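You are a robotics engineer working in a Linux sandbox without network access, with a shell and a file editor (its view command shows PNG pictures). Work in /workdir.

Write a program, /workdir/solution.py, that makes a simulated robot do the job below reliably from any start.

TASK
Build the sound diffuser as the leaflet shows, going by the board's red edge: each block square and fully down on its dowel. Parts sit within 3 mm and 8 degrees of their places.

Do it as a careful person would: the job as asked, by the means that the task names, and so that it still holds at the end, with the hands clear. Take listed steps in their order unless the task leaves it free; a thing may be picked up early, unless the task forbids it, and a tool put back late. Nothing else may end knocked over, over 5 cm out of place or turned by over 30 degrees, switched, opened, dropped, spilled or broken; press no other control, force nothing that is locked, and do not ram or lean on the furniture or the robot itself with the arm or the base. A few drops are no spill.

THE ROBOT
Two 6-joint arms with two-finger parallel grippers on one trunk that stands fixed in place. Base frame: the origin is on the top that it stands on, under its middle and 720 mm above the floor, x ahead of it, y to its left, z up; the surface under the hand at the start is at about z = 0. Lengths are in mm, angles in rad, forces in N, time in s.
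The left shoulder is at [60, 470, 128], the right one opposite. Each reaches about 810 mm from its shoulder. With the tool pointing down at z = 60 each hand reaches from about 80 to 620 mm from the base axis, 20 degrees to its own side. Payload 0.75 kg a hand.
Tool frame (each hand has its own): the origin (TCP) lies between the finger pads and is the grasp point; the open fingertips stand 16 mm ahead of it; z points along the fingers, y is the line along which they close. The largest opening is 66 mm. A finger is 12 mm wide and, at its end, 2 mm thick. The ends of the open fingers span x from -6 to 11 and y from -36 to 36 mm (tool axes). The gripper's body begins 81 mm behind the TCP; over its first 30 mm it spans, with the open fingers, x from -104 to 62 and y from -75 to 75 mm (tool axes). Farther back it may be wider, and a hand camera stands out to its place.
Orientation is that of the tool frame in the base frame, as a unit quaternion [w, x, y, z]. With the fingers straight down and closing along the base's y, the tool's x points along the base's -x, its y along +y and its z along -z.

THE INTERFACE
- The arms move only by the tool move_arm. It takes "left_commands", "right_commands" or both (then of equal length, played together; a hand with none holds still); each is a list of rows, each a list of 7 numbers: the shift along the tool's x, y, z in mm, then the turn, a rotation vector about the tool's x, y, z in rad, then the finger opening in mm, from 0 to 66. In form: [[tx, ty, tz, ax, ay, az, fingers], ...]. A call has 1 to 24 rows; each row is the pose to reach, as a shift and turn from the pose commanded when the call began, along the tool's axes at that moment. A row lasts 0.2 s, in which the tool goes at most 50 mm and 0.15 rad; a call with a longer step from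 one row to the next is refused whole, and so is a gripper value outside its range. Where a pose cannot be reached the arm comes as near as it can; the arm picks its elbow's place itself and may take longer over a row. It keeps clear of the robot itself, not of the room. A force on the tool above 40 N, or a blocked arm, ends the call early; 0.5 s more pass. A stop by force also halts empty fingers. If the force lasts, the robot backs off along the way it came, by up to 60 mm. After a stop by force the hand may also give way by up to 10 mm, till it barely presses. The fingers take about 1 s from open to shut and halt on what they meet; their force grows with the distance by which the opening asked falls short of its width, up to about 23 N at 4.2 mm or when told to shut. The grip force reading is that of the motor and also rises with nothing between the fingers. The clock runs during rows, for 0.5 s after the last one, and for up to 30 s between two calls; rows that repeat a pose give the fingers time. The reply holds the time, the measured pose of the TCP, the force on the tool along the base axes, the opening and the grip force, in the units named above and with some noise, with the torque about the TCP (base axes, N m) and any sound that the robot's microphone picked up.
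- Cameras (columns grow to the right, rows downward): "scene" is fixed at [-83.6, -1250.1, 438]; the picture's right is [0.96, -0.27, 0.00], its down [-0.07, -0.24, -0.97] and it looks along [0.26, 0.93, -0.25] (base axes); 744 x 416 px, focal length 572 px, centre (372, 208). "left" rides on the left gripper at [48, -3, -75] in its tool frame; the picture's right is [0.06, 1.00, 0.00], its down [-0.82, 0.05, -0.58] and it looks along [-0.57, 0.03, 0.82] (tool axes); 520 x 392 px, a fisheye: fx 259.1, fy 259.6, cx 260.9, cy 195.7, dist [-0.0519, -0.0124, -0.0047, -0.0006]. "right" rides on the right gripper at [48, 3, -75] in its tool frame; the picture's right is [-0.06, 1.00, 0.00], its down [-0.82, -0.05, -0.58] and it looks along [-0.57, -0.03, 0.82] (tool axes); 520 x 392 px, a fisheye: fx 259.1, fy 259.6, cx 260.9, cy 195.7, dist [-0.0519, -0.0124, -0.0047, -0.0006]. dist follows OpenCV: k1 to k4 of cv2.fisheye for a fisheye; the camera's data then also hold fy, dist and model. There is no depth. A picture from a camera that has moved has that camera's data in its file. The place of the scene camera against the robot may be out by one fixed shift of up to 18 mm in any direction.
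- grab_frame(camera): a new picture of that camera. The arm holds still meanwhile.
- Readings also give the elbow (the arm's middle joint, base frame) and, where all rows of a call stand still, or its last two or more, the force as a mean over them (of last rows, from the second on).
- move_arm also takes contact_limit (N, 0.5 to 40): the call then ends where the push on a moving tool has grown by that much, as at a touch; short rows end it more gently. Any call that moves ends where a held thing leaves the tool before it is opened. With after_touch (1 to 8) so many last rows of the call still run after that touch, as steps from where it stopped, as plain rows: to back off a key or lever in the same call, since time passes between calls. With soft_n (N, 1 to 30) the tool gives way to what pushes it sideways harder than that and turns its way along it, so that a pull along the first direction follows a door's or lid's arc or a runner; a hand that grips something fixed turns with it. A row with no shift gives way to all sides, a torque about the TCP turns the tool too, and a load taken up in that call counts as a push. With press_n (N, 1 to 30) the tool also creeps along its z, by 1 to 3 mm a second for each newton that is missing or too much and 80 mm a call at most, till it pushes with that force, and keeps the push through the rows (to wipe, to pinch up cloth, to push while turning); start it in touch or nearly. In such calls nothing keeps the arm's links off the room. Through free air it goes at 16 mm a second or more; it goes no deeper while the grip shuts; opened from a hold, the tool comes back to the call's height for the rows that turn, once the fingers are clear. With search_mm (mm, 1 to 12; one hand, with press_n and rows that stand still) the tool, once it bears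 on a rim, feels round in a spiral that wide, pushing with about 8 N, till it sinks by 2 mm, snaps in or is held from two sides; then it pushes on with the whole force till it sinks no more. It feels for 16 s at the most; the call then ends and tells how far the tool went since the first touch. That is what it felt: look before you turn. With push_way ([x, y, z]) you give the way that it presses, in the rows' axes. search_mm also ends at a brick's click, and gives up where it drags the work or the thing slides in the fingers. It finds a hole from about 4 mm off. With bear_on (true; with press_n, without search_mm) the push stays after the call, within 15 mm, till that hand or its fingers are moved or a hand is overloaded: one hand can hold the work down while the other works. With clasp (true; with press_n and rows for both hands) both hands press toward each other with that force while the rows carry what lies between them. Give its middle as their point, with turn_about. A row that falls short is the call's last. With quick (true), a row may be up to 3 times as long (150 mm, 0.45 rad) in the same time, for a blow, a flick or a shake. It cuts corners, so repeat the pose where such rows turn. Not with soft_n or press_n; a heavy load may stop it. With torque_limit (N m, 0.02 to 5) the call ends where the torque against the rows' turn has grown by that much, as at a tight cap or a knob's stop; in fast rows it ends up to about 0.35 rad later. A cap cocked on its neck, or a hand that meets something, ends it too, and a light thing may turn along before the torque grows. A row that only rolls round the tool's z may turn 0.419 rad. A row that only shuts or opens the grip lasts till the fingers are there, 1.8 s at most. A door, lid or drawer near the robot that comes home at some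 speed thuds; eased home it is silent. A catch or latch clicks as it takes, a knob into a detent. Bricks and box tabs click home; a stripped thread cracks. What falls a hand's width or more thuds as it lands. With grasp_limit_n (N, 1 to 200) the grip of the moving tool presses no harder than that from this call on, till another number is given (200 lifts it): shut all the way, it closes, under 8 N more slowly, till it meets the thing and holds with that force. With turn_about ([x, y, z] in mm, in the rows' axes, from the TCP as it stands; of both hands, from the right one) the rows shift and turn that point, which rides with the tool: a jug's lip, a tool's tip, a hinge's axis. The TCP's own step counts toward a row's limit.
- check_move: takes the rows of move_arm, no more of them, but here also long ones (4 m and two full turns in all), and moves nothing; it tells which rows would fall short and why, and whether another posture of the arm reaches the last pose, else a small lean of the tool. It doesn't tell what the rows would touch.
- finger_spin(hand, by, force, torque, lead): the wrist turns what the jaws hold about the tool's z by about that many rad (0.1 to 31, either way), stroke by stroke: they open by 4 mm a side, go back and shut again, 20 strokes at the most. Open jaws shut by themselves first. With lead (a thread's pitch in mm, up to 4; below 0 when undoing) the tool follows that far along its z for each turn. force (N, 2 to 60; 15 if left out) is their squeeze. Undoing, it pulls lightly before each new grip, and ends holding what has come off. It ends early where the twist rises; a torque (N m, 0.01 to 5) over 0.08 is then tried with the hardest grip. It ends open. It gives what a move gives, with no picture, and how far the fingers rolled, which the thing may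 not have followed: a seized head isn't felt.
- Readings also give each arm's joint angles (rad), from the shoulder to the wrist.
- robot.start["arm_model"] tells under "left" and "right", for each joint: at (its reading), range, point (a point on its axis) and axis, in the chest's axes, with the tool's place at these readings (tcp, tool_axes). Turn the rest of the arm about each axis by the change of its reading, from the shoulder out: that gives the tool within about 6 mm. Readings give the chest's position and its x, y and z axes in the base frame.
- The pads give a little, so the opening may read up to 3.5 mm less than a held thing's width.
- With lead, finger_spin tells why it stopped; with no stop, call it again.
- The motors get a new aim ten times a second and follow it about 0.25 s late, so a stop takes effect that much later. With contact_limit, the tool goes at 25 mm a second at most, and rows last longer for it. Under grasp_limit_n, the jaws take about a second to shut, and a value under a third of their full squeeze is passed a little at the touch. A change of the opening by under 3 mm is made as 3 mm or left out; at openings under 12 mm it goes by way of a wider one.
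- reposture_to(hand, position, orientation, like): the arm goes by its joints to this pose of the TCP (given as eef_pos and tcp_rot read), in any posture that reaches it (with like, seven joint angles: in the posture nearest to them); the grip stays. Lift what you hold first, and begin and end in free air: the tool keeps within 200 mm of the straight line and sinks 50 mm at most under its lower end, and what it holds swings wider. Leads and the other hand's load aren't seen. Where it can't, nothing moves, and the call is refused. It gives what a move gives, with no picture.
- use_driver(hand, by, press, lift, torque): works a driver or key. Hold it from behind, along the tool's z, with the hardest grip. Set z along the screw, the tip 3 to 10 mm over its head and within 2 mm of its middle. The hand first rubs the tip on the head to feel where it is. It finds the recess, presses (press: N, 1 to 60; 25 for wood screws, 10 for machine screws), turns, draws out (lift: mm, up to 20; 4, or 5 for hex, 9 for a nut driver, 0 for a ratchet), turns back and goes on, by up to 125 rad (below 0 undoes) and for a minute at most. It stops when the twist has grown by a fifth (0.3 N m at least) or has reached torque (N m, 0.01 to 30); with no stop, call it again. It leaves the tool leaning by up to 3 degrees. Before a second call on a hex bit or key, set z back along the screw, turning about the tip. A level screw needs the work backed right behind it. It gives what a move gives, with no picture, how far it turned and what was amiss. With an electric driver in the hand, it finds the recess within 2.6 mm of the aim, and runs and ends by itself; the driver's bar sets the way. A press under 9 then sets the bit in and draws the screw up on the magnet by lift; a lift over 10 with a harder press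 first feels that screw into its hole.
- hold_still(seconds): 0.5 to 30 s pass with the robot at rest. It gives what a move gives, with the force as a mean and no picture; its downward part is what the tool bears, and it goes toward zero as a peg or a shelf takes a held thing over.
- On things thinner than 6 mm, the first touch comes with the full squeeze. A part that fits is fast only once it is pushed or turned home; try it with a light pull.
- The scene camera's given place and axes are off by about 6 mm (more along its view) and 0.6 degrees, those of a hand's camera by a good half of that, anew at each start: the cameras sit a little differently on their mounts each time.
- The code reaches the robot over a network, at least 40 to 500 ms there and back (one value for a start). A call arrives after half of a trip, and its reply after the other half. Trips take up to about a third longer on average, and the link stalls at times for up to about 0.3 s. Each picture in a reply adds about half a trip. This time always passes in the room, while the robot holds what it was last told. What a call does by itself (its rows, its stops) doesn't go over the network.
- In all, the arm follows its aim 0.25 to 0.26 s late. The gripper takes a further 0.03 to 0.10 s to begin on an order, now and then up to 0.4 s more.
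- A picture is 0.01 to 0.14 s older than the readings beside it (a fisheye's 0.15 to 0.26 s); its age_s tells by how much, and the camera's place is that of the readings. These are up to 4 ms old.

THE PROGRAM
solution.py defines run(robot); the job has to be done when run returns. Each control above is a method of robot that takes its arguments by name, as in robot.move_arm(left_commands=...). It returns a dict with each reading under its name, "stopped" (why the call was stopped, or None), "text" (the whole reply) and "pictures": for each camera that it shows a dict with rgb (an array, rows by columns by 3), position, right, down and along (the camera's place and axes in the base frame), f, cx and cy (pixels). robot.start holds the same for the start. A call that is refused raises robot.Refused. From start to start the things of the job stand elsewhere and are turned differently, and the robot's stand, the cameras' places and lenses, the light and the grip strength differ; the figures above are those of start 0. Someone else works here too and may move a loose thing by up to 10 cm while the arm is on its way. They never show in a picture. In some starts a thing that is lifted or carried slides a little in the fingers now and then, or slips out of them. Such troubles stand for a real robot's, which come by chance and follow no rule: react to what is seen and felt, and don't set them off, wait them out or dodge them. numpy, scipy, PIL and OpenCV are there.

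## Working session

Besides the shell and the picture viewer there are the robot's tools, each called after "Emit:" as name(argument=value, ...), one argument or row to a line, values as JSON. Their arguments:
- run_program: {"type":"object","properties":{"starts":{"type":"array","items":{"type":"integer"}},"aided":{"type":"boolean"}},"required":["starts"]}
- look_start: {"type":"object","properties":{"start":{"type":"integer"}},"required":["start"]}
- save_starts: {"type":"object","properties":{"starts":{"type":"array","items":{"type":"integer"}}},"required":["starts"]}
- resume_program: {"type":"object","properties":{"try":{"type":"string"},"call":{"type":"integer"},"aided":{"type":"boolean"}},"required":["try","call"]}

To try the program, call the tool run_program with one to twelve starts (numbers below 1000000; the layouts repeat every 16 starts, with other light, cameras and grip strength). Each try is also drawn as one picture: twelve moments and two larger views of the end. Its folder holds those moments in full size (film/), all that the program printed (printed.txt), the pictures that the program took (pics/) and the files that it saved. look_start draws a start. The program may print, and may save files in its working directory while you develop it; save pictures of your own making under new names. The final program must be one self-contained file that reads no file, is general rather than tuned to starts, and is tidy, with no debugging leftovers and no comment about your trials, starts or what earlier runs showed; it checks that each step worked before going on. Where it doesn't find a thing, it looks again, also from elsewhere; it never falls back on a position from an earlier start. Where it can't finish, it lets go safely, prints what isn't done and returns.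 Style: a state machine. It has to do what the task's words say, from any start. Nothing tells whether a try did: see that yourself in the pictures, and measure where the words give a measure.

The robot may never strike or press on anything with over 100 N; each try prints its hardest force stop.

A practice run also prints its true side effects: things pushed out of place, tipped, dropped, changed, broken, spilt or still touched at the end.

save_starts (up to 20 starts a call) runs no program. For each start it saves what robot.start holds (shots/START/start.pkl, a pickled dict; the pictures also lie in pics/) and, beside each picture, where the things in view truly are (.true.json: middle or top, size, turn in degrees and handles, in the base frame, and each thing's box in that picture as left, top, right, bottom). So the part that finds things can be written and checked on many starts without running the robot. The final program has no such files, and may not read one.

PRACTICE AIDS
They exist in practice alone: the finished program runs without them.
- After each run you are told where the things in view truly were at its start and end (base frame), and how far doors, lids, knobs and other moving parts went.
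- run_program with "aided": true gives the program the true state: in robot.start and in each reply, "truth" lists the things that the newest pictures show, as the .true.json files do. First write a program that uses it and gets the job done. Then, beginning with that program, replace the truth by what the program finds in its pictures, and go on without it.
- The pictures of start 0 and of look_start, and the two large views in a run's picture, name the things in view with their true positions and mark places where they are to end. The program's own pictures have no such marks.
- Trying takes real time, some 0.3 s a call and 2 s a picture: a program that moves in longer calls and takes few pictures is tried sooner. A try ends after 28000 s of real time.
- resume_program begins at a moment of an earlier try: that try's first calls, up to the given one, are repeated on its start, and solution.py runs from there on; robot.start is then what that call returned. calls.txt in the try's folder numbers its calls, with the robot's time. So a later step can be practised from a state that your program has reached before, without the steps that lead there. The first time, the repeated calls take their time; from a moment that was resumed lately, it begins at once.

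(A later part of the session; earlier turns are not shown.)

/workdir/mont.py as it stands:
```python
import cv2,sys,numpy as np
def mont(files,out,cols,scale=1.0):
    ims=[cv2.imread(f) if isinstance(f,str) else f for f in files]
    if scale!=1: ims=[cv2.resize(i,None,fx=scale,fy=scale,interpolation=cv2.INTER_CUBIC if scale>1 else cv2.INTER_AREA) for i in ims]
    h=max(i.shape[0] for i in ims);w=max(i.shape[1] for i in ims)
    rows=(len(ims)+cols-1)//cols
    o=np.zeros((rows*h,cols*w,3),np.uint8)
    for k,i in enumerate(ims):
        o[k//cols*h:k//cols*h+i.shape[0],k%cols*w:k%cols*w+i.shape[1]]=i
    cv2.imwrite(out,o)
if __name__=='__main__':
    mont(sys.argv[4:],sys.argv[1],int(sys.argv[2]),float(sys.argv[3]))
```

View /workdir/v/a.png

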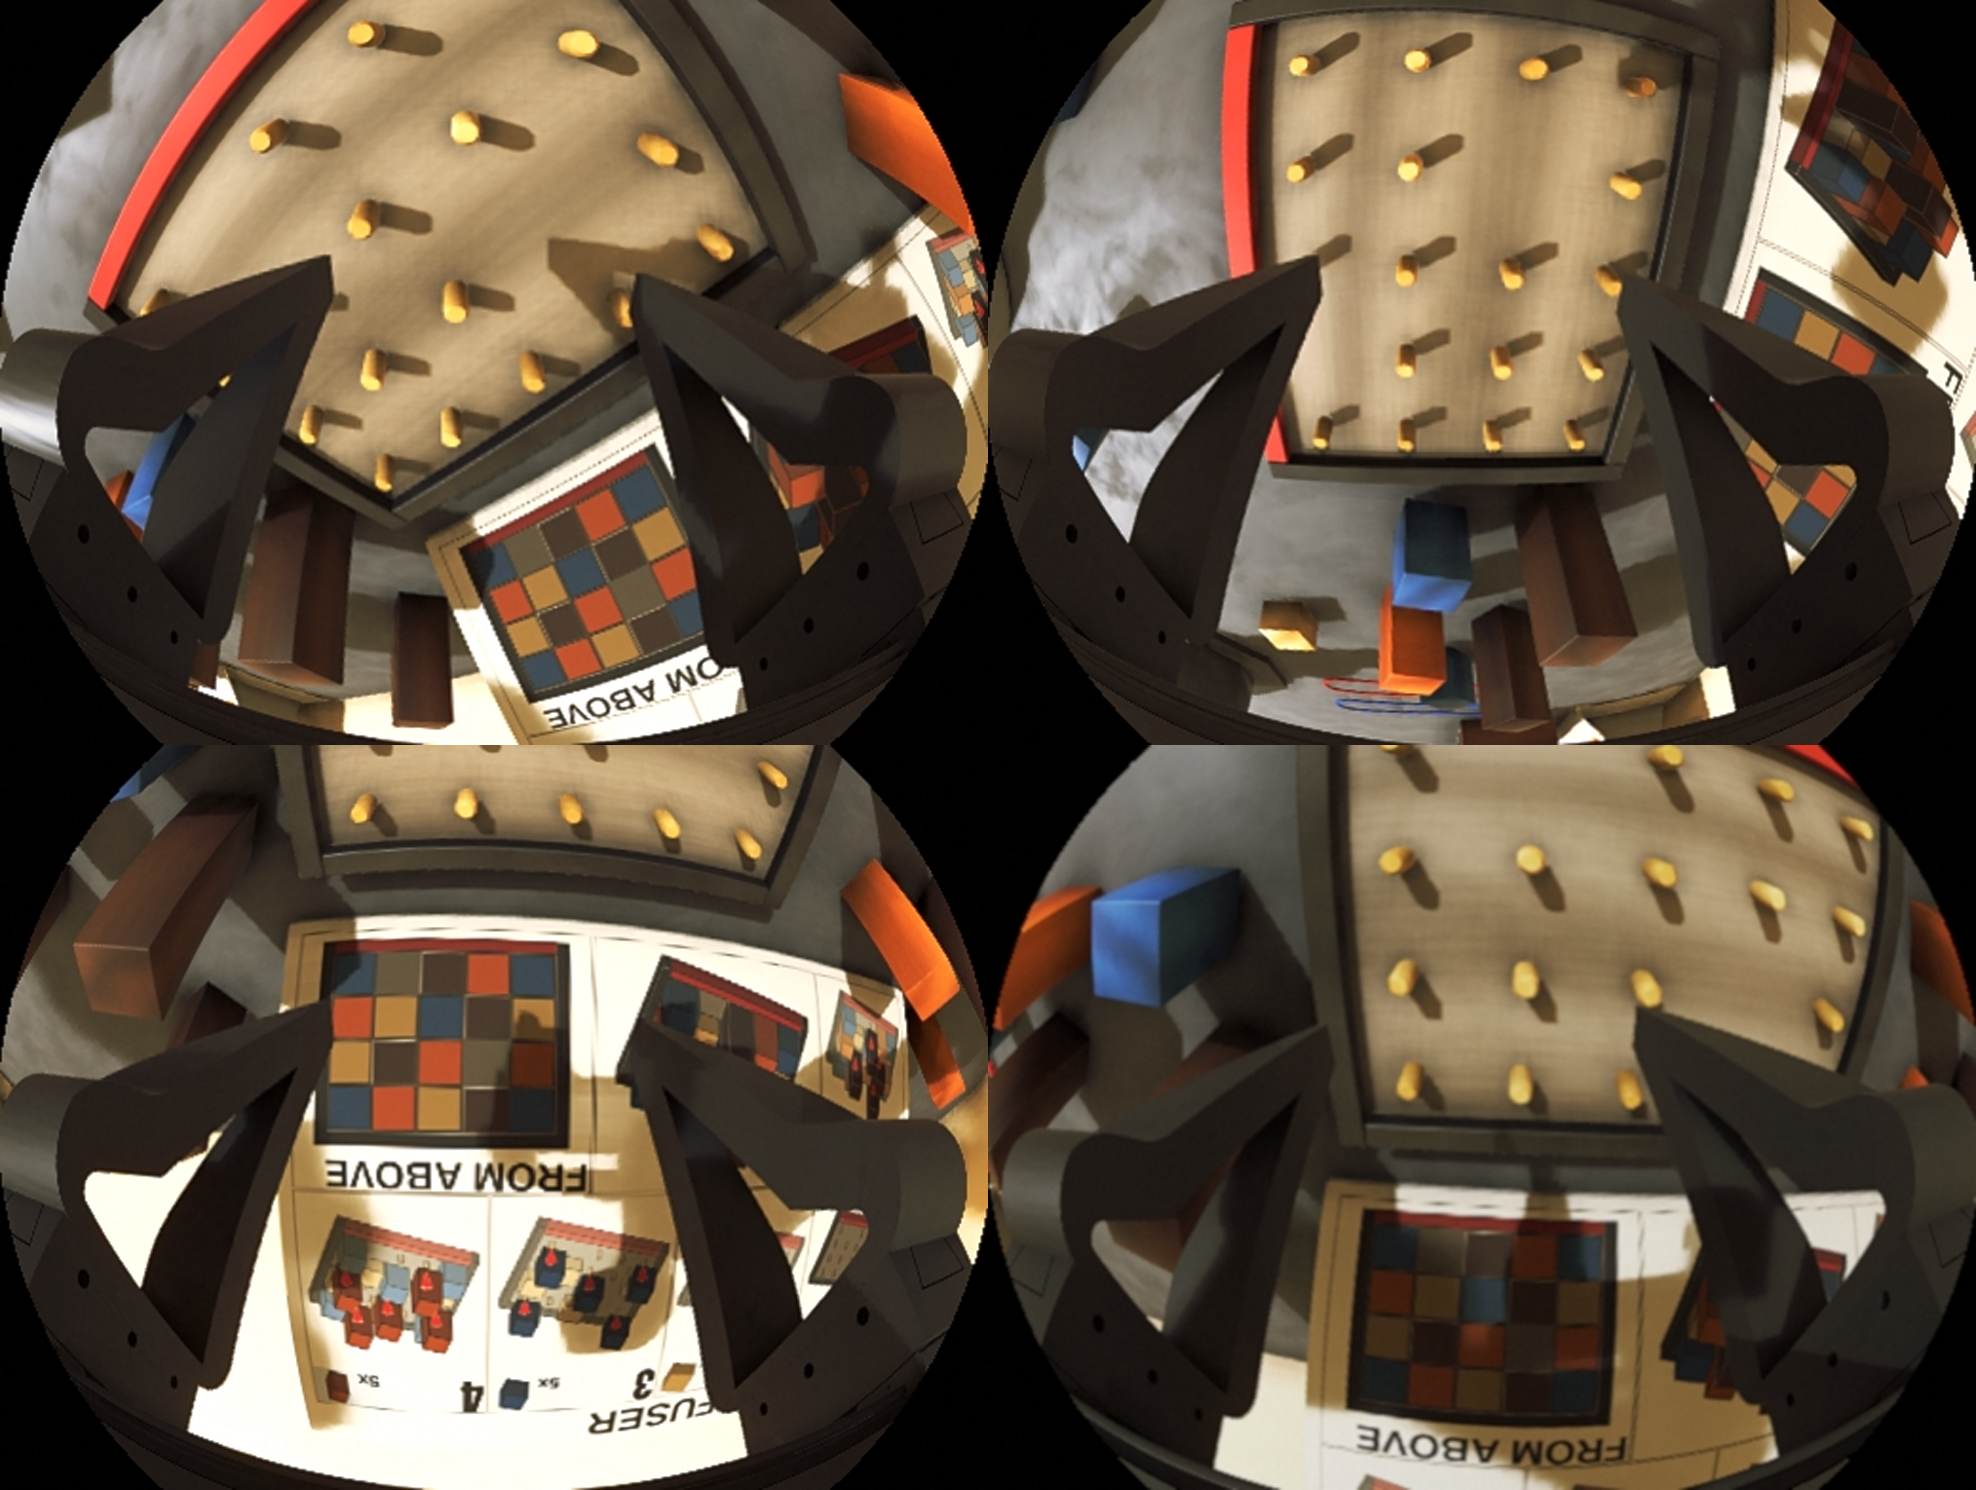

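```bash
cd /workdir && python3 -c "
import pkgutil; print([m.name for m in pkgutil.iter_modules() if 'site-packages' in str(m.module_finder)])"
cat > geo.py <<'E'
import numpy as np, cv2, json, pickle
from scipy.spatial.transform import Rotation as Rot
from scipy.optimize import least_squares
np.set_printoptions(precision=2,suppress=True,linewidth=170)
def rv(w): return cv2.Rodrigues(np.asarray(w,float))[0]
def logR(R): return Rot.from_matrix(R).as_rotvec()
def pose(R,p):
    T=np.eye(4);T[:3,:3]=R;T[:3,3]=p;return T
def q2R(q): return Rot.from_quat([q[1],q[2],q[3],q[0]]).as_matrix()
def campose(p):
    R=np.array([p['right'],p['down'],p['along']]).T
    return pose(Rot.from_matrix(R).as_matrix(),p['position'])
def proj(p,T,X):
    c=(X-T[:3,3])@T[:3,:3]
    if 'dist' not in p: return c[...,:2]/c[...,2:]*p['f']+[p['cx'],p['cy']]
    r=np.hypot(c[...,0],c[...,1])+1e-9; th=np.arctan2(r,c[...,2]); k=p['dist']; t2=th*th
    d=th*(1+t2*(k[0]+t2*(k[1]+t2*(k[2]+t2*k[3]))))/r
    return np.stack([p['f']*d*c[...,0]+p['cx'],p['fy']*d*c[...,1]+p['cy']],-1)
CORN=np.array([[x,y,z] for x in(-.5,.5) for y in(-.5,.5) for z in(-.5,.5)])
EDG=[(a,b) for a in range(8) for b in range(a) if np.abs(CORN[a]-CORN[b]).sum()==1]
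def corners(t):
    c=np.array(t['centre']);c[2]=np.mean(t['foot_top_z'])
    return CORN*t['size']@rv([0,0,np.radians(t['yaw'])]).T+c
E
cat > t1.py <<'E'
from geo import *
from mont import mont
ims=[]
for s in range(16):
  d=pickle.load(open(f'shots/{s}/start.pkl','rb'))
  for c in('left','right'):
    p=d['pictures'][c];T=campose(p)
    th=[t for t in json.load(open(f'shots/{s}/pics/000_{c}.true.json'))['things'] if 'box' in t]
    th=[t for t in th if np.hypot(np.mean(t['box'][::2])-260,np.mean(t['box'][1::2])-195)<235]
    def res(x):
        T2=pose(rv(x[3:])@T[:3,:3],T[:3,3]+x[:3]);o=[]
        for t in th:
            u=proj(p,T2,corners(t));o+=list(np.r_[u.min(0),u.max(0)]-t['box'])
        return np.array(o)
    r=least_squares(res,np.zeros(6),loss='soft_l1',x_scale=[1,1,1,.003,.003,.003])
    print(s,c,len(th),np.abs(res(np.zeros(6))).mean().round(1),np.abs(r.fun).mean().round(2),r.x[:3],np.degrees(r.x[3:]))
    if s<3:
        im=cv2.resize(p['rgb'][...,::-1],None,fx=2,fy=2)
        for t in th:
            u=(proj(p,T,corners(t))*2).astype(int)
            for a,b in EDG: cv2.line(im,tuple(u[a].tolist()),tuple(u[b].tolist()),(0,255,0),1)
            b=t['box'];cv2.rectangle(im,(b[0]*2,b[1]*2),(b[2]*2,b[3]*2),(255,0,255))
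        ims.append(im[:500])
mont(ims,'v/a.png',2,0.95)
E
python3 t1.py
```

```text
['OpenGL', 'PIL', 'absl', 'etils', 'fsspec', 'glfw', 'importlib_resources', 'mujoco', 'numpy', 'scipy', 'typing_extensions', 'zipp']
0 left 7 8.3 5.32 [-4.81 17.82 -7.46] [-1.96 -0.54  1.6 ]
0 right 10 9.9 5.23 [-40.75  -0.47 -11.92] [-2.32 -6.16  5.5 ]
1 left 8 7.5 3.19 [ 4.65 13.31 -9.29] [-0.51  0.73  2.35]
1 right 9 6.6 3.86 [-10.65  -1.88  -7.76] [-1.09 -3.52  1.6 ]
2 left 8 5.8 5.22 [-4.52  9.6  -6.39] [-0.59 -1.26 -1.13]
2 right 7 15.7 2.84 [-32.57  -3.91  -4.61] [ 6.02 -5.11  2.9 ]
3 left 7 7.5 5.08 [-9.24  4.96 -4.7 ] [ 1.78 -1.26 -0.98]
3 right 5 11.2 3.3 [-23.52  -1.71 -16.72] [-3.37 -7.57  3.74]
4 left 5 10.2 3.32 [-37.96  -8.63 -39.94] [  1.66 -12.52  -1.28]
4 right 7 10.7 7.5 [-35.2   -7.36  -4.46] [ 0.47 -8.39 -3.44]
5 left 10 7.4 6.25 [ 6.28  3.5  -6.7 ] [ 0.05  1.07 -1.5 ]
5 right 6 9.0 1.83 [-12.41  -1.18  -1.23] [-3.38 -1.77  2.32]
6 left 6 9.5 5.63 [ 0.87 -4.27 -4.66] [-1.13  0.14  2.19]
6 right 8 10.3 5.3 [-16.12   8.58   4.14] [ 0.39 -2.12 -3.64]
7 left 11 9.0 3.32 [-20.3    1.22  -2.87] [-0.48  0.31  0.16]
7 right 7 15.2 4.34 [ -8.56  -7.43 -11.79] [-2.76 -4.78  3.61]
8 left 6 9.7 4.14 [ 0.87 12.16 -3.22] [-2.29  0.37  4.15]
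8 right 4 7.1 5.53 [-13.37 -13.28 -13.19] [ 3.16 -3.3  -1.44]
9 left 8 7.8 5.2 [-25.98  -4.7  -18.18] [ 2.51 -6.76 -0.4 ]
9 right 8 9.5 2.74 [-5.6  -2.83  2.29] [-1.35 -3.    0.32]
10 left 8 9.3 3.7 [-19.08   3.94  -4.58] [ 1.93 -5.32 -0.34]
10 right 11 8.2 1.71 [-13.55   8.96  -2.58] [ 1.67 -3.25 -2.11]
11 left 5 10.2 5.08 [-10.3   12.81  -8.83] [-1.43 -4.55  2.46]
11 right 10 5.3 4.43 [1.32 1.29 3.18] [-0.94  0.66 -0.02]
12 left 9 15.4 6.79 [-4.09  5.02 -1.66] [ 3.44 -2.33  2.61]
12 right 7 8.0 3.77 [-4.16  0.49  2.5 ] [ 1.41 -1.62  1.44]
13 left 5 5.2 3.76 [-41.39  -4.79 -29.49] [ 2.61 -8.5  -1.43]
13 right 6 4.6 2.22 [-2.46  3.29 -2.99] [-2.25 -1.07  0.22]
14 left 9 6.2 2.89 [ 1.58  3.77 -9.31] [-1.83  0.94  0.36]
14 right 12 7.5 2.51 [-28.37   6.43 -18.08] [ 0.66 -7.66  0.45]
15 left 8 7.8 4.66 [-24.66  -0.61  -5.7 ] [-1.45 -3.17 -0.51]
15 right 10 9.9 6.27 [ -6.34  -0.63 -13.4 ] [-0.91 -2.2   3.87]
```

View /workdir/v/a.png

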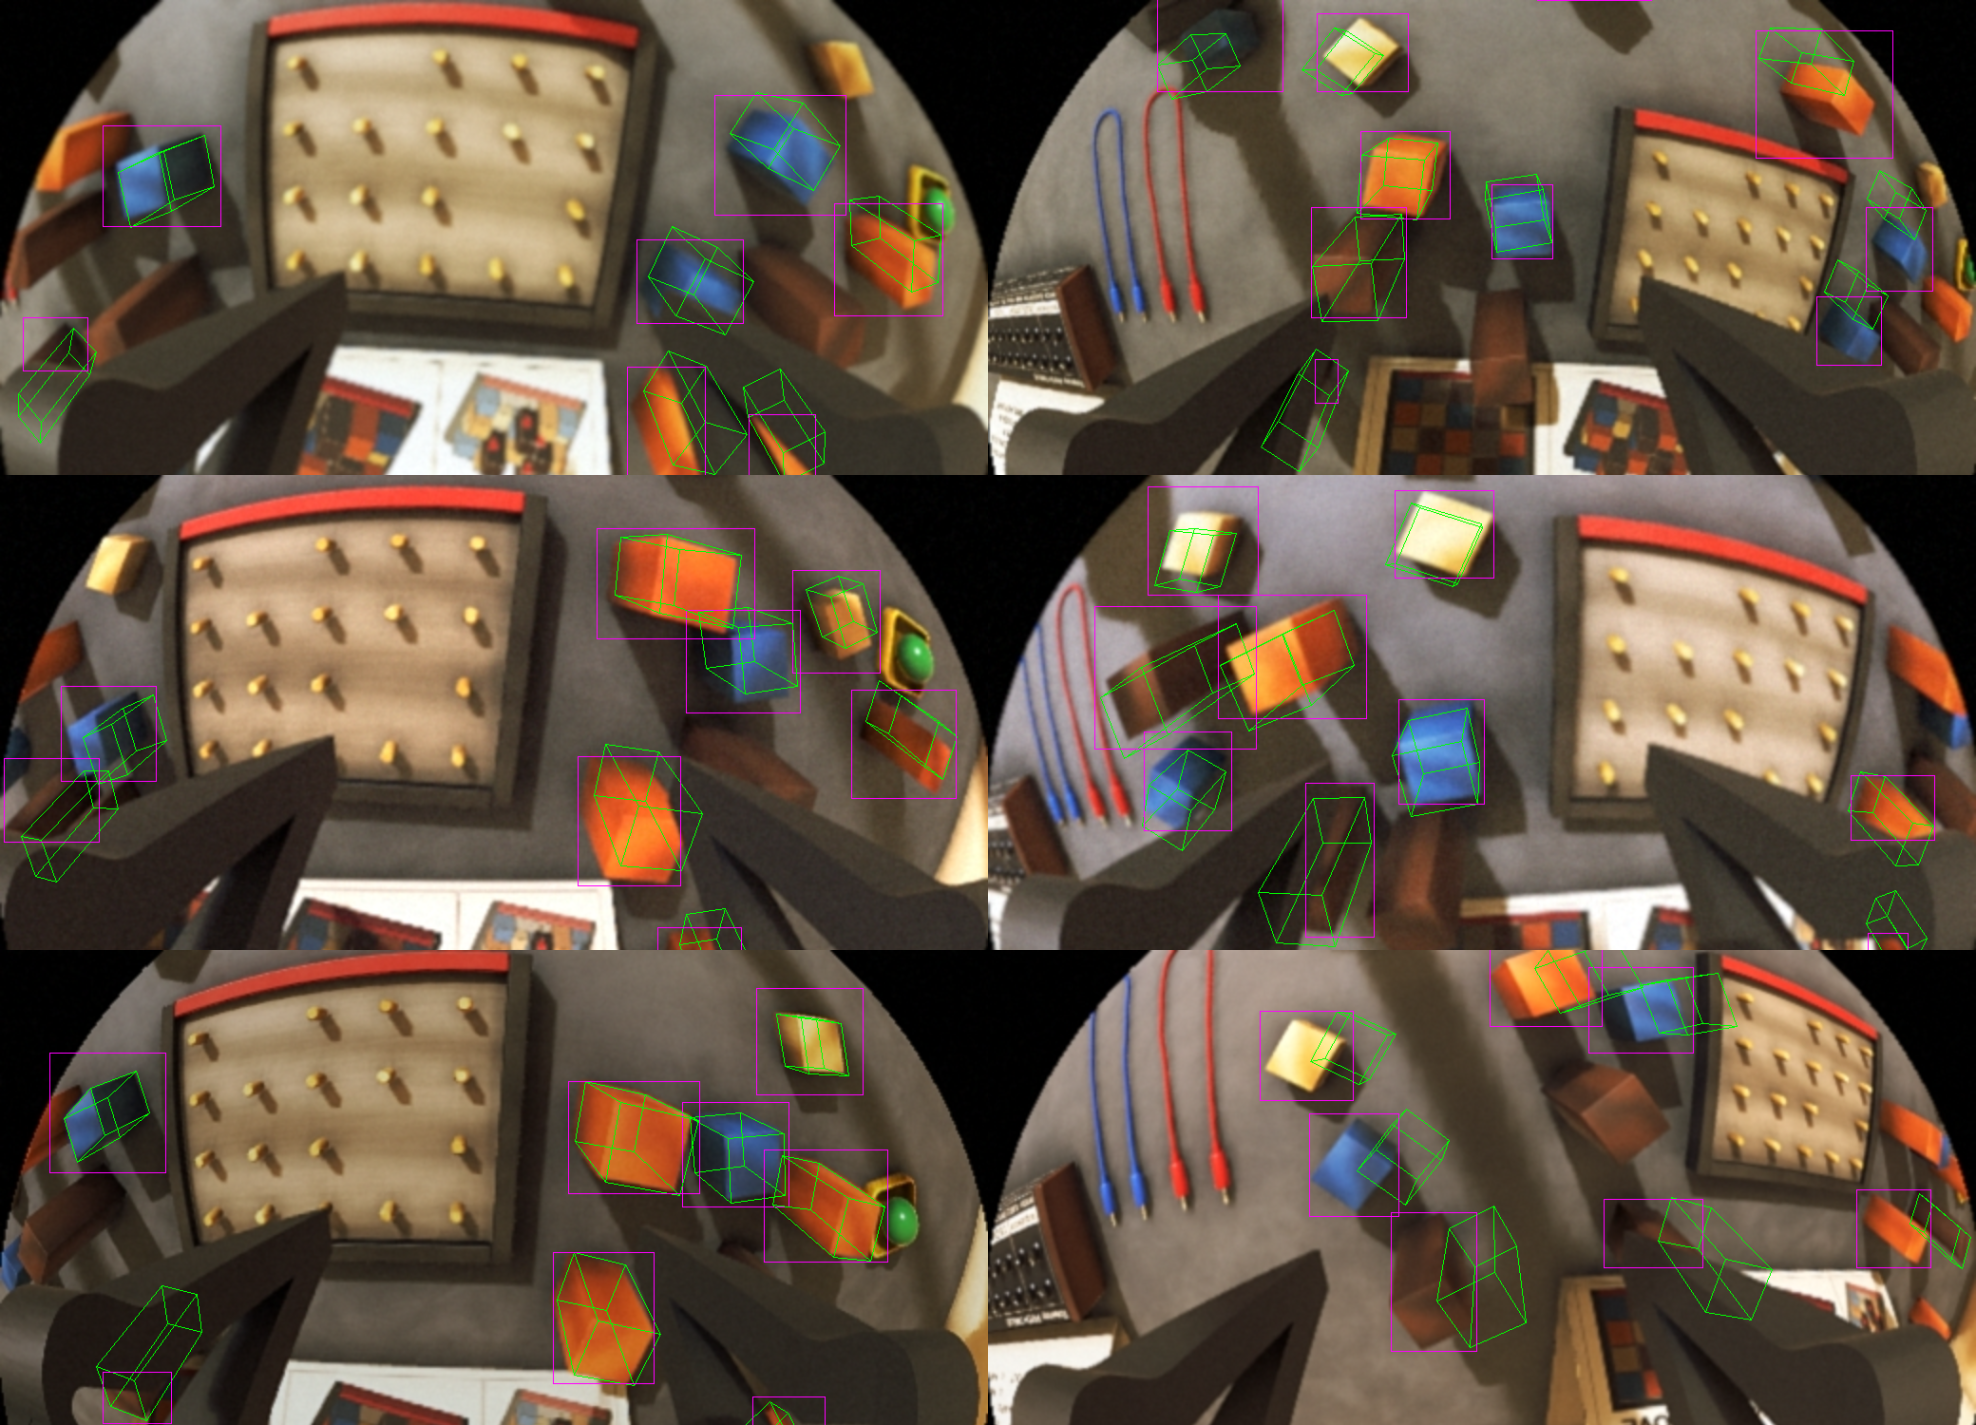

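```bash
cd /workdir && cat > kin.py <<'E'
import numpy as np, cv2
from scipy.spatial.transform import Rotation as Rot
def rv(w): return cv2.Rodrigues(np.asarray(w,float))[0]
def pose(R,p):
    T=np.eye(4);T[:3,:3]=R;T[:3,3]=p;return T
def logR(R): return Rot.from_matrix(R).as_rotvec()
def q2R(q): return Rot.from_quat([q[1],q[2],q[3],q[0]]).as_matrix()
DOWN=np.diag([-1.,1,-1])
J=[0,1,3,4,5,6]
class Chain:
    def __init__(s,st,h):
        m=st['arm_model'][h]
        s.at=np.array(m['at'])[J]; s.rng=np.array(m['range'])[J]
        s.pt=np.array(m['point'])[J]+[0,0,128]; s.ax=np.array(m['axis'])[J]; s.ax/=np.linalg.norm(s.ax,axis=1)[:,None]
        s.home=pose(Rot.from_matrix(np.array(m['tool_axes']).T).as_matrix(),np.array(m['tcp'])+[0,0,128])
    def fk(s,q,full=False):
        T=np.eye(4);P=[];A=[]
        for p,a,d in zip(s.pt,s.ax,q-s.at):
            P.append(T[:3,:3]@p+T[:3,3]);A.append(T[:3,:3]@a)
            R=rv(a*d);T=T@pose(R,p-R@p)
        T=T@s.home
        return (T,np.array(P),np.array(A)) if full else T
    def ik(s,T,q):
        q=np.array(q,float)
        for i in range(40):
            F,P,A=s.fk(q,True)
            e=np.r_[T[:3,3]-F[:3,3],200*logR(T[:3,:3]@F[:3,:3].T)]
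            if np.abs(e).max()<1e-3: return q
            Jm=np.vstack([np.cross(A,F[:3,3]-P).T,200*A.T])
            d=np.linalg.solve(Jm.T@Jm+np.eye(6)*1,Jm.T@e)
            q+=d*min(1,0.4/np.abs(d).max())
        return None
def tool(yaw,tilt):
    return rv([0,0,np.radians(yaw)])@rv([0,-np.radians(tilt),0])@DOWN
E
cat > t2.py <<'E'
from kin import *
import pickle
np.set_printoptions(precision=2,suppress=True,linewidth=170)
st,log=pickle.load(open('runs/003_start3/log.pkl','rb'))
C={h:Chain(st,h) for h in('left','right')}
for h in C:
    T,P,A=C[h].fk(np.zeros(6),True);print(T,P,A,sep='\n')
for l in log[:40]:
    if l[0]=='go':
        h=l[1];r=l[4];T=C[h].fk(np.array(r[h+'_joint angles'])[J])
        print(h,T[:3,3]-r[h+'_eef_pos'],np.degrees(logR(T[:3,:3]@q2R(r[h+'_tcp_rot']).T)))
E
python3 t2.py
```

```text
[[  1.     0.    -0.   119.38]
 [ -0.     1.     0.   470.07]
 [  0.    -0.     1.   927.76]
 [  0.     0.     0.     1.  ]]
[[ 60.   470.    80.  ]
 [ 60.   470.   128.  ]
 [119.54 470.   428.04]
 [119.49 470.04 628.07]
 [119.51 470.05 728.01]
 [119.45 470.04 832.73]]
[[ 0.  0. -1.]
 [ 0.  1.  0.]
 [ 0.  1. -0.]
 [ 0. -0. -1.]
 [ 0.  1. -0.]
 [ 0. -0. -1.]]
[[   1.     -0.     -0.    119.55]
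 [   0.      1.      0.   -469.99]
 [   0.     -0.      1.    927.8 ]
 [   0.      0.      0.      1.  ]]
[[  60.   -470.     80.  ]
 [  60.   -470.    128.  ]
 [ 119.57 -469.96  428.08]
 [ 119.62 -470.02  628.  ]
 [ 119.65 -469.98  728.05]
 [ 119.61 -470.06  832.78]]
[[ 0.  0.  1.]
 [-0.  1.  0.]
 [-0.  1. -0.]
 [-0. -0.  1.]
 [-0.  1. -0.]
 [ 0.  0.  1.]]
right [-0.09  0.28 -0.37] [-0.09  0.16 -0.02]
left [0.15 0.04 0.27] [-0.08  0.03 -0.05]
left [-0.   -0.25 -0.1 ] [-0.03 -0.03  0.03]
left [-0.07 -0.05  0.45] [0.02 0.13 0.06]
left [ 0.03  0.32 -0.04] [-0.03 -0.01  0.04]
left [-0.45 -0.12  0.25] [-0.1   0.05 -0.02]
left [-0.4  -0.38  0.24] [-0.01  0.04 -0.  ]
left [0.19 0.42 0.17] [ 0.01  0.05 -0.03]
left [ 0.44  0.09 -0.32] [0.09 0.05 0.02]
left [-0.32 -0.25 -0.4 ] [ 0.05  0.1  -0.06]
left [-0.23 -0.14 -0.16] [ 0.08  0.08 -0.01]
left [-0.2   0.11 -0.05] [-0.05  0.04  0.06]
left [0.11 0.23 0.15] [ 0.   -0.01 -0.05]
right [-0.22  0.35  0.31] [ 0.04 -0.05  0.07]
right [ 0.18 -0.13 -0.04] [ 0.05 -0.05  0.02]
right [ 0.51 -0.16 -0.26] [0.03 0.07 0.  ]
right [0.1  0.45 0.02] [0.   0.03 0.07]
right [-0.62  0.23 -0.09] [-0.01  0.06  0.17]
right [-0.06  0.18 -0.48] [-0.13  0.05  0.08]
right [-0.09  0.17  0.55] [-0.06 -0.03 -0.03]
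right [-0.02 -0.1   0.02] [ 0.08 -0.01 -0.03]
right [ 0.15 -0.01 -0.02] [ 0.03 -0.15 -0.02]
```

```bash
cd /workdir && cat > kin.py <<'E'
import numpy as np, cv2, pickle
from scipy.spatial.transform import Rotation as Rot
def rv(w): return cv2.Rodrigues(np.asarray(w,float))[0]
def pose(R,p):
    T=np.eye(4);T[:3,:3]=R;T[:3,3]=p;return T
def logR(R): return Rot.from_matrix(R).as_rotvec()
def q2R(q): return Rot.from_quat([q[1],q[2],q[3],q[0]]).as_matrix()
def Rz(a): c,s=np.cos(a),np.sin(a); return np.array([[c,-s,0],[s,c,0],[0,0,1]])
def Ry(a): c,s=np.cos(a),np.sin(a); return np.array([[c,0,s],[0,1,0],[-s,0,c]])
DOWN=np.diag([-1.,1,-1])
JJ=[0,1,3,4,5,6]
SH={'left':np.array([60,470,128.]),'right':np.array([60,-470,128.])}
SG={'left':np.array([-1,1,1,-1,1,-1]),'right':np.ones(6)}
UP=np.array([59.55,0,300]);L1=np.linalg.norm(UP);A1=np.arctan2(59.55,300);L2=300;L3=199.74
RNG=np.array([[-3.054,3.054],[-1.815,1.2217],[0.0349,3.1067],[-3.054,3.054],[-1.8326,2.199],[-3.054,3.054]])
def fk(h,q,full=False):
    R1=Rz(q[0]);R2=R1@Ry(q[1]);R3=R2@Ry(q[2]);R4=R3@Rz(q[3]);R5=R4@Ry(q[4]);R6=R5@Rz(q[5])
    s=SH[h];e=s+R2@UP;w=e+R3[:,2]*L2;T=pose(R6,w+R6[:,2]*L3)
    if not full: return T
    return T,np.array([s,s,e,w,w,w]),np.array([R1[:,2],R1[:,1],R1[:,1],R3[:,2],R4[:,1],R5[:,2]])
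def ik(h,T):
    w=T[:3,3]-L3*T[:3,2]-SH[h];d=np.linalg.norm(w)
    c=(d*d-L1*L1-L2*L2)/(2*L1*L2)
    if abs(c)>=1: return None
    b=np.arccos(c);q1=np.arctan2(w[1],w[0])
    q2=np.arctan2(np.hypot(w[0],w[1]),w[2])-np.arctan2(L2*np.sin(b),L1+L2*c)-A1;q3=b+A1
    M=(Rz(q1)@Ry(q2+q3)).T@T[:3,:3]
    return np.array([q1,q2,q3,np.arctan2(M[1,2],M[0,2]),np.arccos(np.clip(M[2,2],-1,1)),np.arctan2(M[2,1],-M[2,0])])
def ok(h,T):
    q=ik(h,T)
    return q is not None and (q>RNG[:,0]+.08).all() and (q<RNG[:,1]-.08).all() and q[2]>0.45 and q[4]>.3
def tool(p,yaw,tilt):
    return pose(Rz(np.radians(yaw))@Ry(-np.radians(tilt))@DOWN,p)
def read(r,h): return pose(q2R(r[h+'_tcp_rot']),r[h+'_eef_pos'])
def joints(r,h): return np.array(r[h+'_joint angles'])[JJ]*SG[h]
E
cat kin.py > solution.py; cat >> solution.py <<'E'
def path(T0,T,step=40):
    d=T[:3,3]-T0[:3,3]; w=logR(T0[:3,:3].T@T[:3,:3])
    n=int(max(1,np.ceil(max(np.linalg.norm(d)/step,np.linalg.norm(w)/0.14))))
    return [pose(T0[:3,:3]@rv(w*i/n),T0[:3,3]+d*i/n) for i in range(1,n+1)]
def run(robot):
    log=[]; st=robot.start
    rng=np.random.default_rng(int(st['left_eef_pos'][1]))
    cmd={h:read(st,h) for h in SH}
    def go(h,T,g=66,step=40,hold=2,**k):
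        P=path(cmd[h],T,step)+[T]*hold;rows=[]
        for X in P:
            D=np.linalg.inv(cmd[h])@X; rows.append([float(v) for v in [*D[:3,3],*logR(D[:3,:3]),g]])
        r=robot.move_arm(**{h+'_commands':rows},**k); cmd[h]=T
        print('go',h,T[:3,3].round(),'err',np.round(read(r,h)[:3,3]-T[:3,3],1),np.round(1000*(joints(r,h)-ik(h,T))),r['stopped'],r[h+'_contact_force'],r['t'],[k for k in r if 'reach' in k])
        log.append(('go',h,T,r)); return r
    def pic(c):
        r=robot.grab_frame(camera=c); log.append(('pic',c,None,r))
    park={'left':tool([260,330,230],-30,0),'right':tool([260,-330,230],30,0)}
    for h in SH: go(h,park[h])
    pic('scene')
    for h,s in(('left',1),('right',-1)):
        n=0
        while n<34:
            if n<12: T=tool([rng.uniform(150,420),s*rng.uniform(150,380),rng.uniform(150,280)],-s*rng.uniform(-30,110),rng.uniform(-30,10))
            else: T=tool([rng.uniform(220,370),50+s*rng.uniform(-90,130),rng.uniform(145,200)],-s*rng.uniform(-40,130),rng.uniform(-20,25))
            P=path(cmd[h],T)
            if len(P)>22 or not all(ok(h,X) for X in P): continue
            go(h,T);pic(h);n+=1
        T=tool([330,50+s*40,145],-s*60,0)
        r=robot.reposture_to(hand=h,position=T[:3,3].tolist(),orientation=Rot.from_matrix(T[:3,:3]).as_quat()[[3,0,1,2]].tolist(),like=np.insert(ik(h,T)*SG[h],2,0).tolist());cmd[h]=T
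        print(r['text']);log.append(('go',h,T,r))
        q=ik(h,T)
        for j in range(6):
            for sg in(1,-1):
                go(h,fk(h,q+sg*.03*np.eye(6)[j]),hold=0);go(h,T);pic(h)
        for g in (50,38,0,66):
            go(h,T,g=g,hold=6);pic(h)
        go(h,park[h])
    pickle.dump((st,log),open('log.pkl','wb'))
E
```

```text
(no output)
```

Emit:
run_program(
  starts=[0,2,7],
  aided=true,
)

```text
start 0: the program ran to its end; ended at 268 s after 231 calls; force stops 0; side effects: none; picture: runs/004_start0/film.png
truly, at the start (base frame, mm): diffuser block middle [92.0, 223.0, 15.0], turned 155.0 degrees; diffuser block middle [47.0, -174.0, 15.0], turned -54.0 degrees; diffuser block middle [220.0, -293.0, 15.0], turned 136.0 degrees; diffuser block middle [221.0, 256.0, 15.0], turned 32.0 degrees; diffuser block middle [345.0, -176.0, 28.0], turned -82.0 degrees; diffuser block middle [408.0, 159.0, 28.0], turned -105.0 degrees; diffuser block middle [306.0, 202.0, 28.0], turned 64.0 degrees; diffuser block middle [135.0, -142.0, 28.0], turned -36.0 degrees; diffuser block middle [187.0, -410.0, 28.0], turned 110.0 degrees; diffuser block middle [197.0, 54.0, 40.0], turned -23.0 degrees; diffuser block middle [346.0, 321.0, 40.0], turned -69.0 degrees; diffuser block middle [515.0, 268.0, 40.0], turned -60.0 degrees; diffuser block middle [310.0, -254.0, 40.0], turned 78.0 degrees; diffuser block middle [502.0, 176.0, 40.0], turned -107.0 degrees; diffuser block middle [495.0, -363.0, 53.0], turned -134.0 degrees; diffuser block middle [368.0, -285.0, 53.0], turned -3.0 degrees
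truly, at the end (base frame, mm): diffuser block middle [92.0, 223.0, 15.0], turned 155.0 degrees; diffuser block middle [47.0, -174.0, 15.0], turned -54.0 degrees; diffuser block middle [220.0, -293.0, 15.0], turned 136.0 degrees; diffuser block middle [221.0, 256.0, 15.0], turned 32.0 degrees; diffuser block middle [345.0, -176.0, 28.0], turned -82.0 degrees; diffuser block middle [408.0, 159.0, 28.0], turned -105.0 degrees; diffuser block middle [306.0, 202.0, 28.0], turned 64.0 degrees; diffuser block middle [135.0, -142.0, 28.0], turned -36.0 degrees; diffuser block middle [187.0, -410.0, 28.0], turned 110.0 degrees; diffuser block middle [197.0, 54.0, 40.0], turned -23.0 degrees; diffuser block middle [346.0, 321.0, 40.0], turned -69.0 degrees; diffuser block middle [515.0, 268.0, 40.0], turned -60.0 degrees; diffuser block middle [310.0, -254.0, 40.0], turned 78.0 degrees; diffuser block middle [502.0, 176.0, 40.0], turned -107.0 degrees; diffuser block middle [495.0, -363.0, 53.0], turned -134.0 degrees; diffuser block middle [368.0, -285.0, 53.0], turned -3.0 degrees
 4.3, -1.3] 233.8 []
go right [330.   9. 162.] err [  0.6  -2.7 -25.8] [-2. 46.  3. -2. 14. -1.] None [-0.6, -0.2, -4.3] 235.0 []
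go right [330.  10. 145.] err [ -0.3  -3.8 -15.6] [-2. 16. 24. -2. -0. -1.] None [-3.7, -7.1, -1.9] 236.3 []
go right [328.   6. 136.] err [  0.4  -1.7 -10.9] [-2. 16.  6. -0.  2. -1.] None [3.4, 6.4, 2.3] 237.3 []
go right [330.  10. 145.] err [ -0.9  -4.  -18.5] [-2. 16. 33.  0. -5. -1.] None [-4.1, -5.9, -3.3] 238.5 []
go right [332.  14. 154.] err [ -0.6  -4.  -19.4] [-2. 14. 37.  2. -7. -1.] None [-2.9, -5.7, -3.1] 239.5 []
go right [330.  10. 145.] err [  0.2  -1.6 -14.1] [-2. 16. 19.  2. -7. -1.] None [2.0, 5.3, 0.5] 240.7 []
go right [325.  13. 145.] err [  1.4  -2.7 -16.1] [ -2.  16.  24.  -6. -11.  -1.] None [5.7, 10.1, 2.7] 241.7 []
go right [330.  10. 145.] err [ -1.5  -2.4 -14.5] [-2. 14. 21.  7. -2. -1.] None [-5.2, -8.6, -2.6] 243.0 []
go right [335.   7. 145.] err [ -0.2  -1.2 -11.7] [-2. 14. 12.  2. -2. -1.] None [0.9, 2.0, 0.7] 244.0 []
go right [330.  10. 145.] err [ 1.  -3.1 -9.5] [-2. 16.  3. -7. 10. -1.] None [-6.4, -12.9, -2.9] 245.2 []
go right [327.   5. 145.] err [ 0.4 -1.4 -9.6] [-2. 16.  3.  0.  5. -1.] None [-4.1, -7.4, -2.0] 246.2 []
go right [330.  10. 145.] err [  0.7  -1.  -14.1] [-2. 19. 12.  0. -5. -1.] None [4.4, 8.1, 2.1] 247.5 []
go right [333.  15. 145.] err [ -1.   -3.8 -14. ] [-2. 18. 12.  2.  9. -1.] None [-4.6, -9.0, -2.7] 248.5 []
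go right [330.  10. 145.] err [  0.   -2.  -13.1] [-2. 18. 10.  2.  3. -1.] None [-2.0, -1.7, -1.0] 249.7 []
go right [330.  10. 145.] err [ -0.3  -2.6 -12.9] [-2. 19.  8. -0.  7. -6.] None [-1.5, -3.3, -1.9] 250.8 []
go right [330.  10. 145.] err [  0.5  -1.1 -13.1] [-2. 19.  8.  0. -2.  6.] None [1.8, 2.8, 0.5] 252.0 []
go right [330.  10. 145.] err [  0.7  -1.2 -13.1] [-2. 19.  8. -2. -2.  5.] None [4.8, 7.4, 2.8] 253.0 []
go right [330.  10. 145.] err [  0.7  -1.3 -13.2] [-2. 19. 10. -2. -2. -9.] None [3.8, 6.8, 1.9] 254.2 []
go right [330.  10. 145.] err [  0.   -1.5 -13.3] [-2. 18. 10.  0. -0. -4.] None [1.7, 3.7, 1.7] 256.6 []
go right [330.  10. 145.] err [ -0.4  -2.2 -12.9] [-0. 18.  8.  0.  5. -4.] None [-5.0, -9.0, -2.2] 259.0 []
go right [330.  10. 145.] err [  0.4  -1.4 -16.9] [ -0.  18.  22.   0. -11.  -4.] None [5.5, 9.4, 2.3] 261.8 []
go right [330.  10. 145.] err [  0.2  -1.8 -13.8] [-0. 18. 14. -2. -2. -4.] None [1.4, 2.6, 1.0] 264.8 []
go right [ 260. -330.  230.] err [ 1.2  1.6 -4.1] [ 2. 19. -1. -2.  2.  2.] None [3.5, 3.2, 2.5] 267.8 []

start 2: the program ran to its end; ended at 279 s after 231 calls; force stops 0; side effects: none; picture: runs/004_start2/film.png
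truly, at the start (base frame, mm): diffuser block middle [117.0, 173.0, 15.0], turned 137.0 degrees; diffuser block middle [71.0, -227.0, 15.0], turned -12.0 degrees; diffuser block middle [348.0, -442.0, 15.0], turned -125.0 degrees; diffuser block middle [265.0, 247.0, 15.0], turned 16.0 degrees; diffuser block middle [320.0, -221.0, 28.0], turned -71.0 degrees; diffuser block middle [354.0, 190.0, 28.0], turned -74.0 degrees; diffuser block middle [118.0, -10.0, 28.0], turned -60.0 degrees; diffuser block middle [162.0, -192.0, 28.0], turned -117.0 degrees; diffuser block middle [427.0, -412.0, 28.0], turned 47.0 degrees; diffuser block middle [349.0, 115.0, 40.0], turned 86.0 degrees; diffuser block middle [371.0, 264.0, 40.0], turned -87.0 degrees; diffuser block middle [607.0, 330.0, 40.0], turned 63.0 degrees; diffuser block middle [309.0, -294.0, 40.0], turned -66.0 degrees; diffuser block middle [464.0, 118.0, 40.0], turned 169.0 degrees; diffuser block middle [504.0, -365.0, 53.0], turned 116.0 degrees; diffuser block middle [496.0, -203.0, 53.0], turned -101.0 degrees
truly, at the end (base frame, mm): diffuser block middle [117.0, 173.0, 15.0], turned 137.0 degrees; diffuser block middle [71.0, -227.0, 15.0], turned -12.0 degrees; diffuser block middle [348.0, -442.0, 15.0], turned -125.0 degrees; diffuser block middle [265.0, 247.0, 15.0], turned 16.0 degrees; diffuser block middle [320.0, -221.0, 28.0], turned -71.0 degrees; diffuser block middle [354.0, 190.0, 28.0], turned -74.0 degrees; diffuser block middle [118.0, -10.0, 28.0], turned -60.0 degrees; diffuser block middle [162.0, -192.0, 28.0], turned -117.0 degrees; diffuser block middle [427.0, -412.0, 28.0], turned 47.0 degrees; diffuser block middle [349.0, 115.0, 40.0], turned 86.0 degrees; diffuser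 block middle [371.0, 264.0, 40.0], turned -87.0 degrees; diffuser block middle [607.0, 330.0, 40.0], turned 63.0 degrees; diffuser block middle [309.0, -294.0, 40.0], turned -66.0 degrees; diffuser block middle [464.0, 118.0, 40.0], turned 169.0 degrees; diffuser block middle [504.0, -365.0, 53.0], turned 116.0 degrees; diffuser block middle [496.0, -203.0, 53.0], turned -101.0 degrees
.8, -0.3] 243.6 []
go right [330.   9. 162.] err [  1.7  -1.2 -23.5] [ -2.  51. -18.  -3.  21.  -2.] None [2.8, 5.3, -1.1] 244.8 []
go right [330.  10. 145.] err [ 1.8 -1.5 -9.1] [-2. 14.  3. -3. -0. -2.] None [0.0, -0.2, 1.2] 246.0 []
go right [328.   6. 136.] err [ 1.8 -1.  -7.1] [-2. 12.  1. -3.  2. -2.] None [3.5, 3.6, 2.2] 247.3 []
go right [330.  10. 145.] err [  0.2  -3.1 -12. ] [-2. 18.  8. -2.  9. -2.] None [-5.9, -9.6, -3.3] 248.6 []
go right [332.  14. 154.] err [ -0.2  -3.1 -15.2] [-2. 21. 10. -0.  7. -2.] None [-4.3, -8.4, -2.7] 249.7 []
go right [330.  10. 145.] err [  1.3  -0.9 -10.8] [-2. 16.  7. -2. -2. -2.] None [3.7, 5.4, 2.1] 250.9 []
go right [325.  13. 145.] err [  1.5  -2.6 -10.7] [-2. 18.  3. -7.  7. -1.] None [-4.1, -8.4, -1.6] 252.0 []
go right [330.  10. 145.] err [  0.9  -2.1 -10.1] [-2. 21. -6. -2. 14. -2.] None [-6.5, -11.8, -3.8] 253.3 []
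go right [335.   7. 145.] err [-0.7 -1.  -9.9] [ -2.  26. -14.   6.  19.  -4.] None [-6.1, -11.1, -3.3] 254.3 []
go right [330.  10. 145.] err [  1.2  -1.5 -10.2] [ -2.  25. -11.  -3.  14.  -1.] None [-0.6, -1.5, 0.5] 255.6 []
go right [327.   5. 145.] err [  1.8  -0.4 -11.5] [-2. 23. -4. -3.  3. -1.] None [3.1, 4.7, 1.6] 256.7 []
go right [330.  10. 145.] err [  0.8  -1.2 -11.5] [-2. 25. -7. -2. 10. -1.] None [-1.8, -4.3, -0.9] 257.9 []
go right [333.  15. 145.] err [ -0.2  -2.4 -11.8] [-2. 26. -9. -0. 21. -1.] None [-5.1, -10.0, -2.6] 259.0 []
go right [330.  10. 145.] err [  1.4   0.3 -11.7] [-2. 23. -6.  0.  2. -1.] None [2.4, 2.7, 2.3] 260.3 []
go right [330.  10. 145.] err [  1.   -0.7 -11.7] [-0. 25. -6. -2.  7. -6.] None [-0.7, -0.1, 0.6] 261.3 []
go right [330.  10. 145.] err [  1.4  -0.8 -11.9] [-0. 23. -4. -3.  5.  5.] None [2.4, 5.7, 2.5] 262.6 []
go right [330.  10. 145.] err [  1.   -0.5 -12.6] [-0. 23.  0. -2.  2.  3.] None [3.8, 6.4, 2.7] 263.7 []
go right [330.  10. 145.] err [  0.7  -1.3 -15.5] [-0. 21. 12. -3. -4. -2.] None [2.2, 2.5, 0.1] 264.9 []
go right [330.  10. 145.] err [  0.1  -2.1 -15.2] [-0. 23.  7. -2.  5. -2.] None [-4.0, -6.6, -3.5] 267.4 []
go right [330.  10. 145.] err [ -0.3  -1.5 -15.1] [-0. 21. 10.  0. -0. -1.] None [2.3, 3.4, 1.2] 269.9 []
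go right [330.  10. 145.] err [  0.4  -1.3 -15.1] [-0. 21. 12. -2. -4. -2.] None [2.5, 5.4, 1.0] 272.7 []
go right [330.  10. 145.] err [  0.1  -2.  -13.7] [-0. 23.  5. -3.  7. -2.] None [0.6, 0.3, -0.6] 275.8 []
go right [ 260. -330.  230.] err [ 2.4  2.7 -5.7] [ 3. 22.  1. -2. -7. -1.] None [3.9, 3.1, 2.8] 278.9 []

start 7: the program ran to its end; ended at 274 s after 231 calls; force stops 0; side effects: none; picture: runs/004_start7/film.png
truly, at the start (base frame, mm): diffuser block middle [293.0, 342.0, 15.0], turned -174.0 degrees; diffuser block middle [169.0, -176.0, 15.0], turned -72.0 degrees; diffuser block middle [245.0, -226.0, 15.0], turned 66.0 degrees; diffuser block middle [139.0, 281.0, 15.0], turned 149.0 degrees; diffuser block middle [267.0, -102.0, 28.0], turned -1.0 degrees; diffuser block middle [384.0, 331.0, 28.0], turned -80.0 degrees; diffuser block middle [216.0, 180.0, 28.0], turned -84.0 degrees; diffuser block middle [154.0, -36.0, 28.0], turned -36.0 degrees; diffuser block middle [377.0, -352.0, 28.0], turned -137.0 degrees; diffuser block middle [250.0, 249.0, 40.0], turned -119.0 degrees; diffuser block middle [314.0, 402.0, 40.0], turned 170.0 degrees; diffuser block middle [484.0, 391.0, 40.0], turned 171.0 degrees; diffuser block middle [321.0, -194.0, 40.0], turned 104.0 degrees; diffuser block middle [407.0, 217.0, 40.0], turned 61.0 degrees; diffuser block middle [509.0, -214.0, 53.0], turned -116.0 degrees; diffuser block middle [441.0, -242.0, 53.0], turned 68.0 degrees
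truly, at the end (base frame, mm): diffuser block middle [293.0, 342.0, 15.0], turned -174.0 degrees; diffuser block middle [169.0, -176.0, 15.0], turned -72.0 degrees; diffuser block middle [245.0, -226.0, 15.0], turned 66.0 degrees; diffuser block middle [139.0, 281.0, 15.0], turned 149.0 degrees; diffuser block middle [384.0, 331.0, 28.0], turned -80.0 degrees; diffuser block middle [216.0, 180.0, 28.0], turned -84.0 degrees; diffuser block middle [154.0, -36.0, 28.0], turned -36.0 degrees; diffuser block middle [377.0, -352.0, 28.0], turned -137.0 degrees; diffuser block middle [250.0, 249.0, 40.0], turned -119.0 degrees; diffuser block middle [314.0, 402.0, 40.0], turned 170.0 degrees; diffuser block middle [484.0, 391.0, 40.0], turned 171.0 degrees; diffuser block middle [321.0, -194.0, 40.0], turned 104.0 degrees; diffuser block middle [407.0, 217.0, 40.0], turned 61.0 degrees; diffuser block middle [509.0, -214.0, 53.0], turned -116.0 degrees; diffuser block middle [441.0, -242.0, 53.0], turned 68.0 degrees; diffuser block middle [468.0, 319.0, 53.0], turned -87.0 degrees
ne [1.9, 3.4, 0.1] 239.3 []
go right [330.   9. 162.] err [ -0.9  -0.4 -25.4] [ 1. 41. 10.  2.  2. -2.] None [1.5, 2.7, -2.2] 240.3 []
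go right [330.  10. 145.] err [-1.2 -0.7 -9. ] [ 1. 11. 12.  2. -2. -2.] None [-3.8, -6.9, -1.6] 241.7 []
go right [328.   6. 136.] err [ -1.3  -0.6 -12.6] [ 1. 16. 13.  2. -5. -2.] None [-2.0, -2.7, -0.8] 242.8 []
go right [330.  10. 145.] err [ -1.6  -1.6 -13.7] [ 1. 14. 19.  2. -4. -2.] None [0.4, -0.9, -0.3] 244.0 []
go right [332.  14. 154.] err [ -2.1  -2.5 -15. ] [ 1. 12. 28.  2. -2. -2.] None [-5.3, -9.1, -2.9] 245.2 []
go right [330.  10. 145.] err [-0.3  0.6 -5.7] [ 1. 14. -6.  2.  5. -2.] None [1.1, 1.1, 1.6] 246.4 []
go right [325.  13. 145.] err [ -0.2  -1.1 -10.2] [ 1. 16.  5. -2.  3. -2.] None [2.7, 4.2, 3.0] 247.6 []
go right [330.  10. 145.] err [ -1.2  -0.1 -12.1] [ 1. 16. 12.  2. -4. -1.] None [3.5, 6.2, 2.7] 248.8 []
go right [335.   7. 145.] err [ -1.6   0.  -12.6] [ 1. 16. 14.  6. -5. -1.] None [1.5, 3.7, 1.3] 249.8 []
go right [330.  10. 145.] err [ -0.1  -0.9 -12.9] [ 1. 16. 14. -3. -5. -1.] None [0.9, 2.8, 0.6] 251.0 []
go right [327.   5. 145.] err [ -0.6  -1.3 -12.6] [ 1. 14. 15. -3. -4. -1.] None [-2.9, -4.4, -1.2] 252.0 []
go right [330.  10. 145.] err [ -1.9  -1.5 -12.2] [ 1. 14. 14.  2.  2. -1.] None [-6.5, -10.3, -3.6] 253.2 []
go right [333.  15. 145.] err [ -1.6  -1.4 -11.4] [ 1. 18.  7.  2.  7. -1.] None [-3.9, -6.3, -0.2] 254.2 []
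go right [330.  10. 145.] err [ -1.    0.  -11.1] [ 1. 18.  5.  2. -0. -1.] None [-0.7, 0.1, 1.1] 255.5 []
go right [330.  10. 145.] err [ -0.9   0.1 -10.9] [  1.  26. -13.   2.  14. -10.] None [1.6, 1.9, 1.2] 256.5 []
go right [330.  10. 145.] err [ -0.4   0.8 -12.4] [ 1. 26. -9.  2.  5.  6.] None [4.4, 6.3, 2.5] 257.7 []
go right [330.  10. 145.] err [ -0.8   0.  -15.9] [ 1. 28.  1.  2.  2.  3.] None [3.2, 5.7, 0.8] 258.7 []
go right [330.  10. 145.] err [ -0.9  -0.3 -18.8] [ 1. 28. 10.  2. -5. -6.] None [7.0, 12.5, 1.9] 259.9 []
go right [330.  10. 145.] err [ -1.2  -0.8 -18.5] [ 1. 26. 12.  2. -2. -1.] None [1.2, 2.1, -0.6] 262.6 []
go right [330.  10. 145.] err [ -1.6  -1.1 -15.9] [ 1. 26.  7.  2.  5. -1.] None [-4.5, -6.0, -3.8] 265.0 []
go right [330.  10. 145.] err [ -1.4  -0.9 -14.3] [ 1. 25.  1.  2.  9. -1.] None [-4.0, -8.7, -3.4] 267.6 []
go right [330.  10. 145.] err [ -1.4  -1.1 -15.1] [ 1. 26.  3.  2.  9. -1.] None [-4.0, -7.3, -1.9] 270.6 []
go right [ 260. -330.  230.] err [ 0.3  0.3 -2.4] [ 2. 13. -3. -3.  7. -1.] None [3.4, 4.1, 1.6] 273.6 []
```

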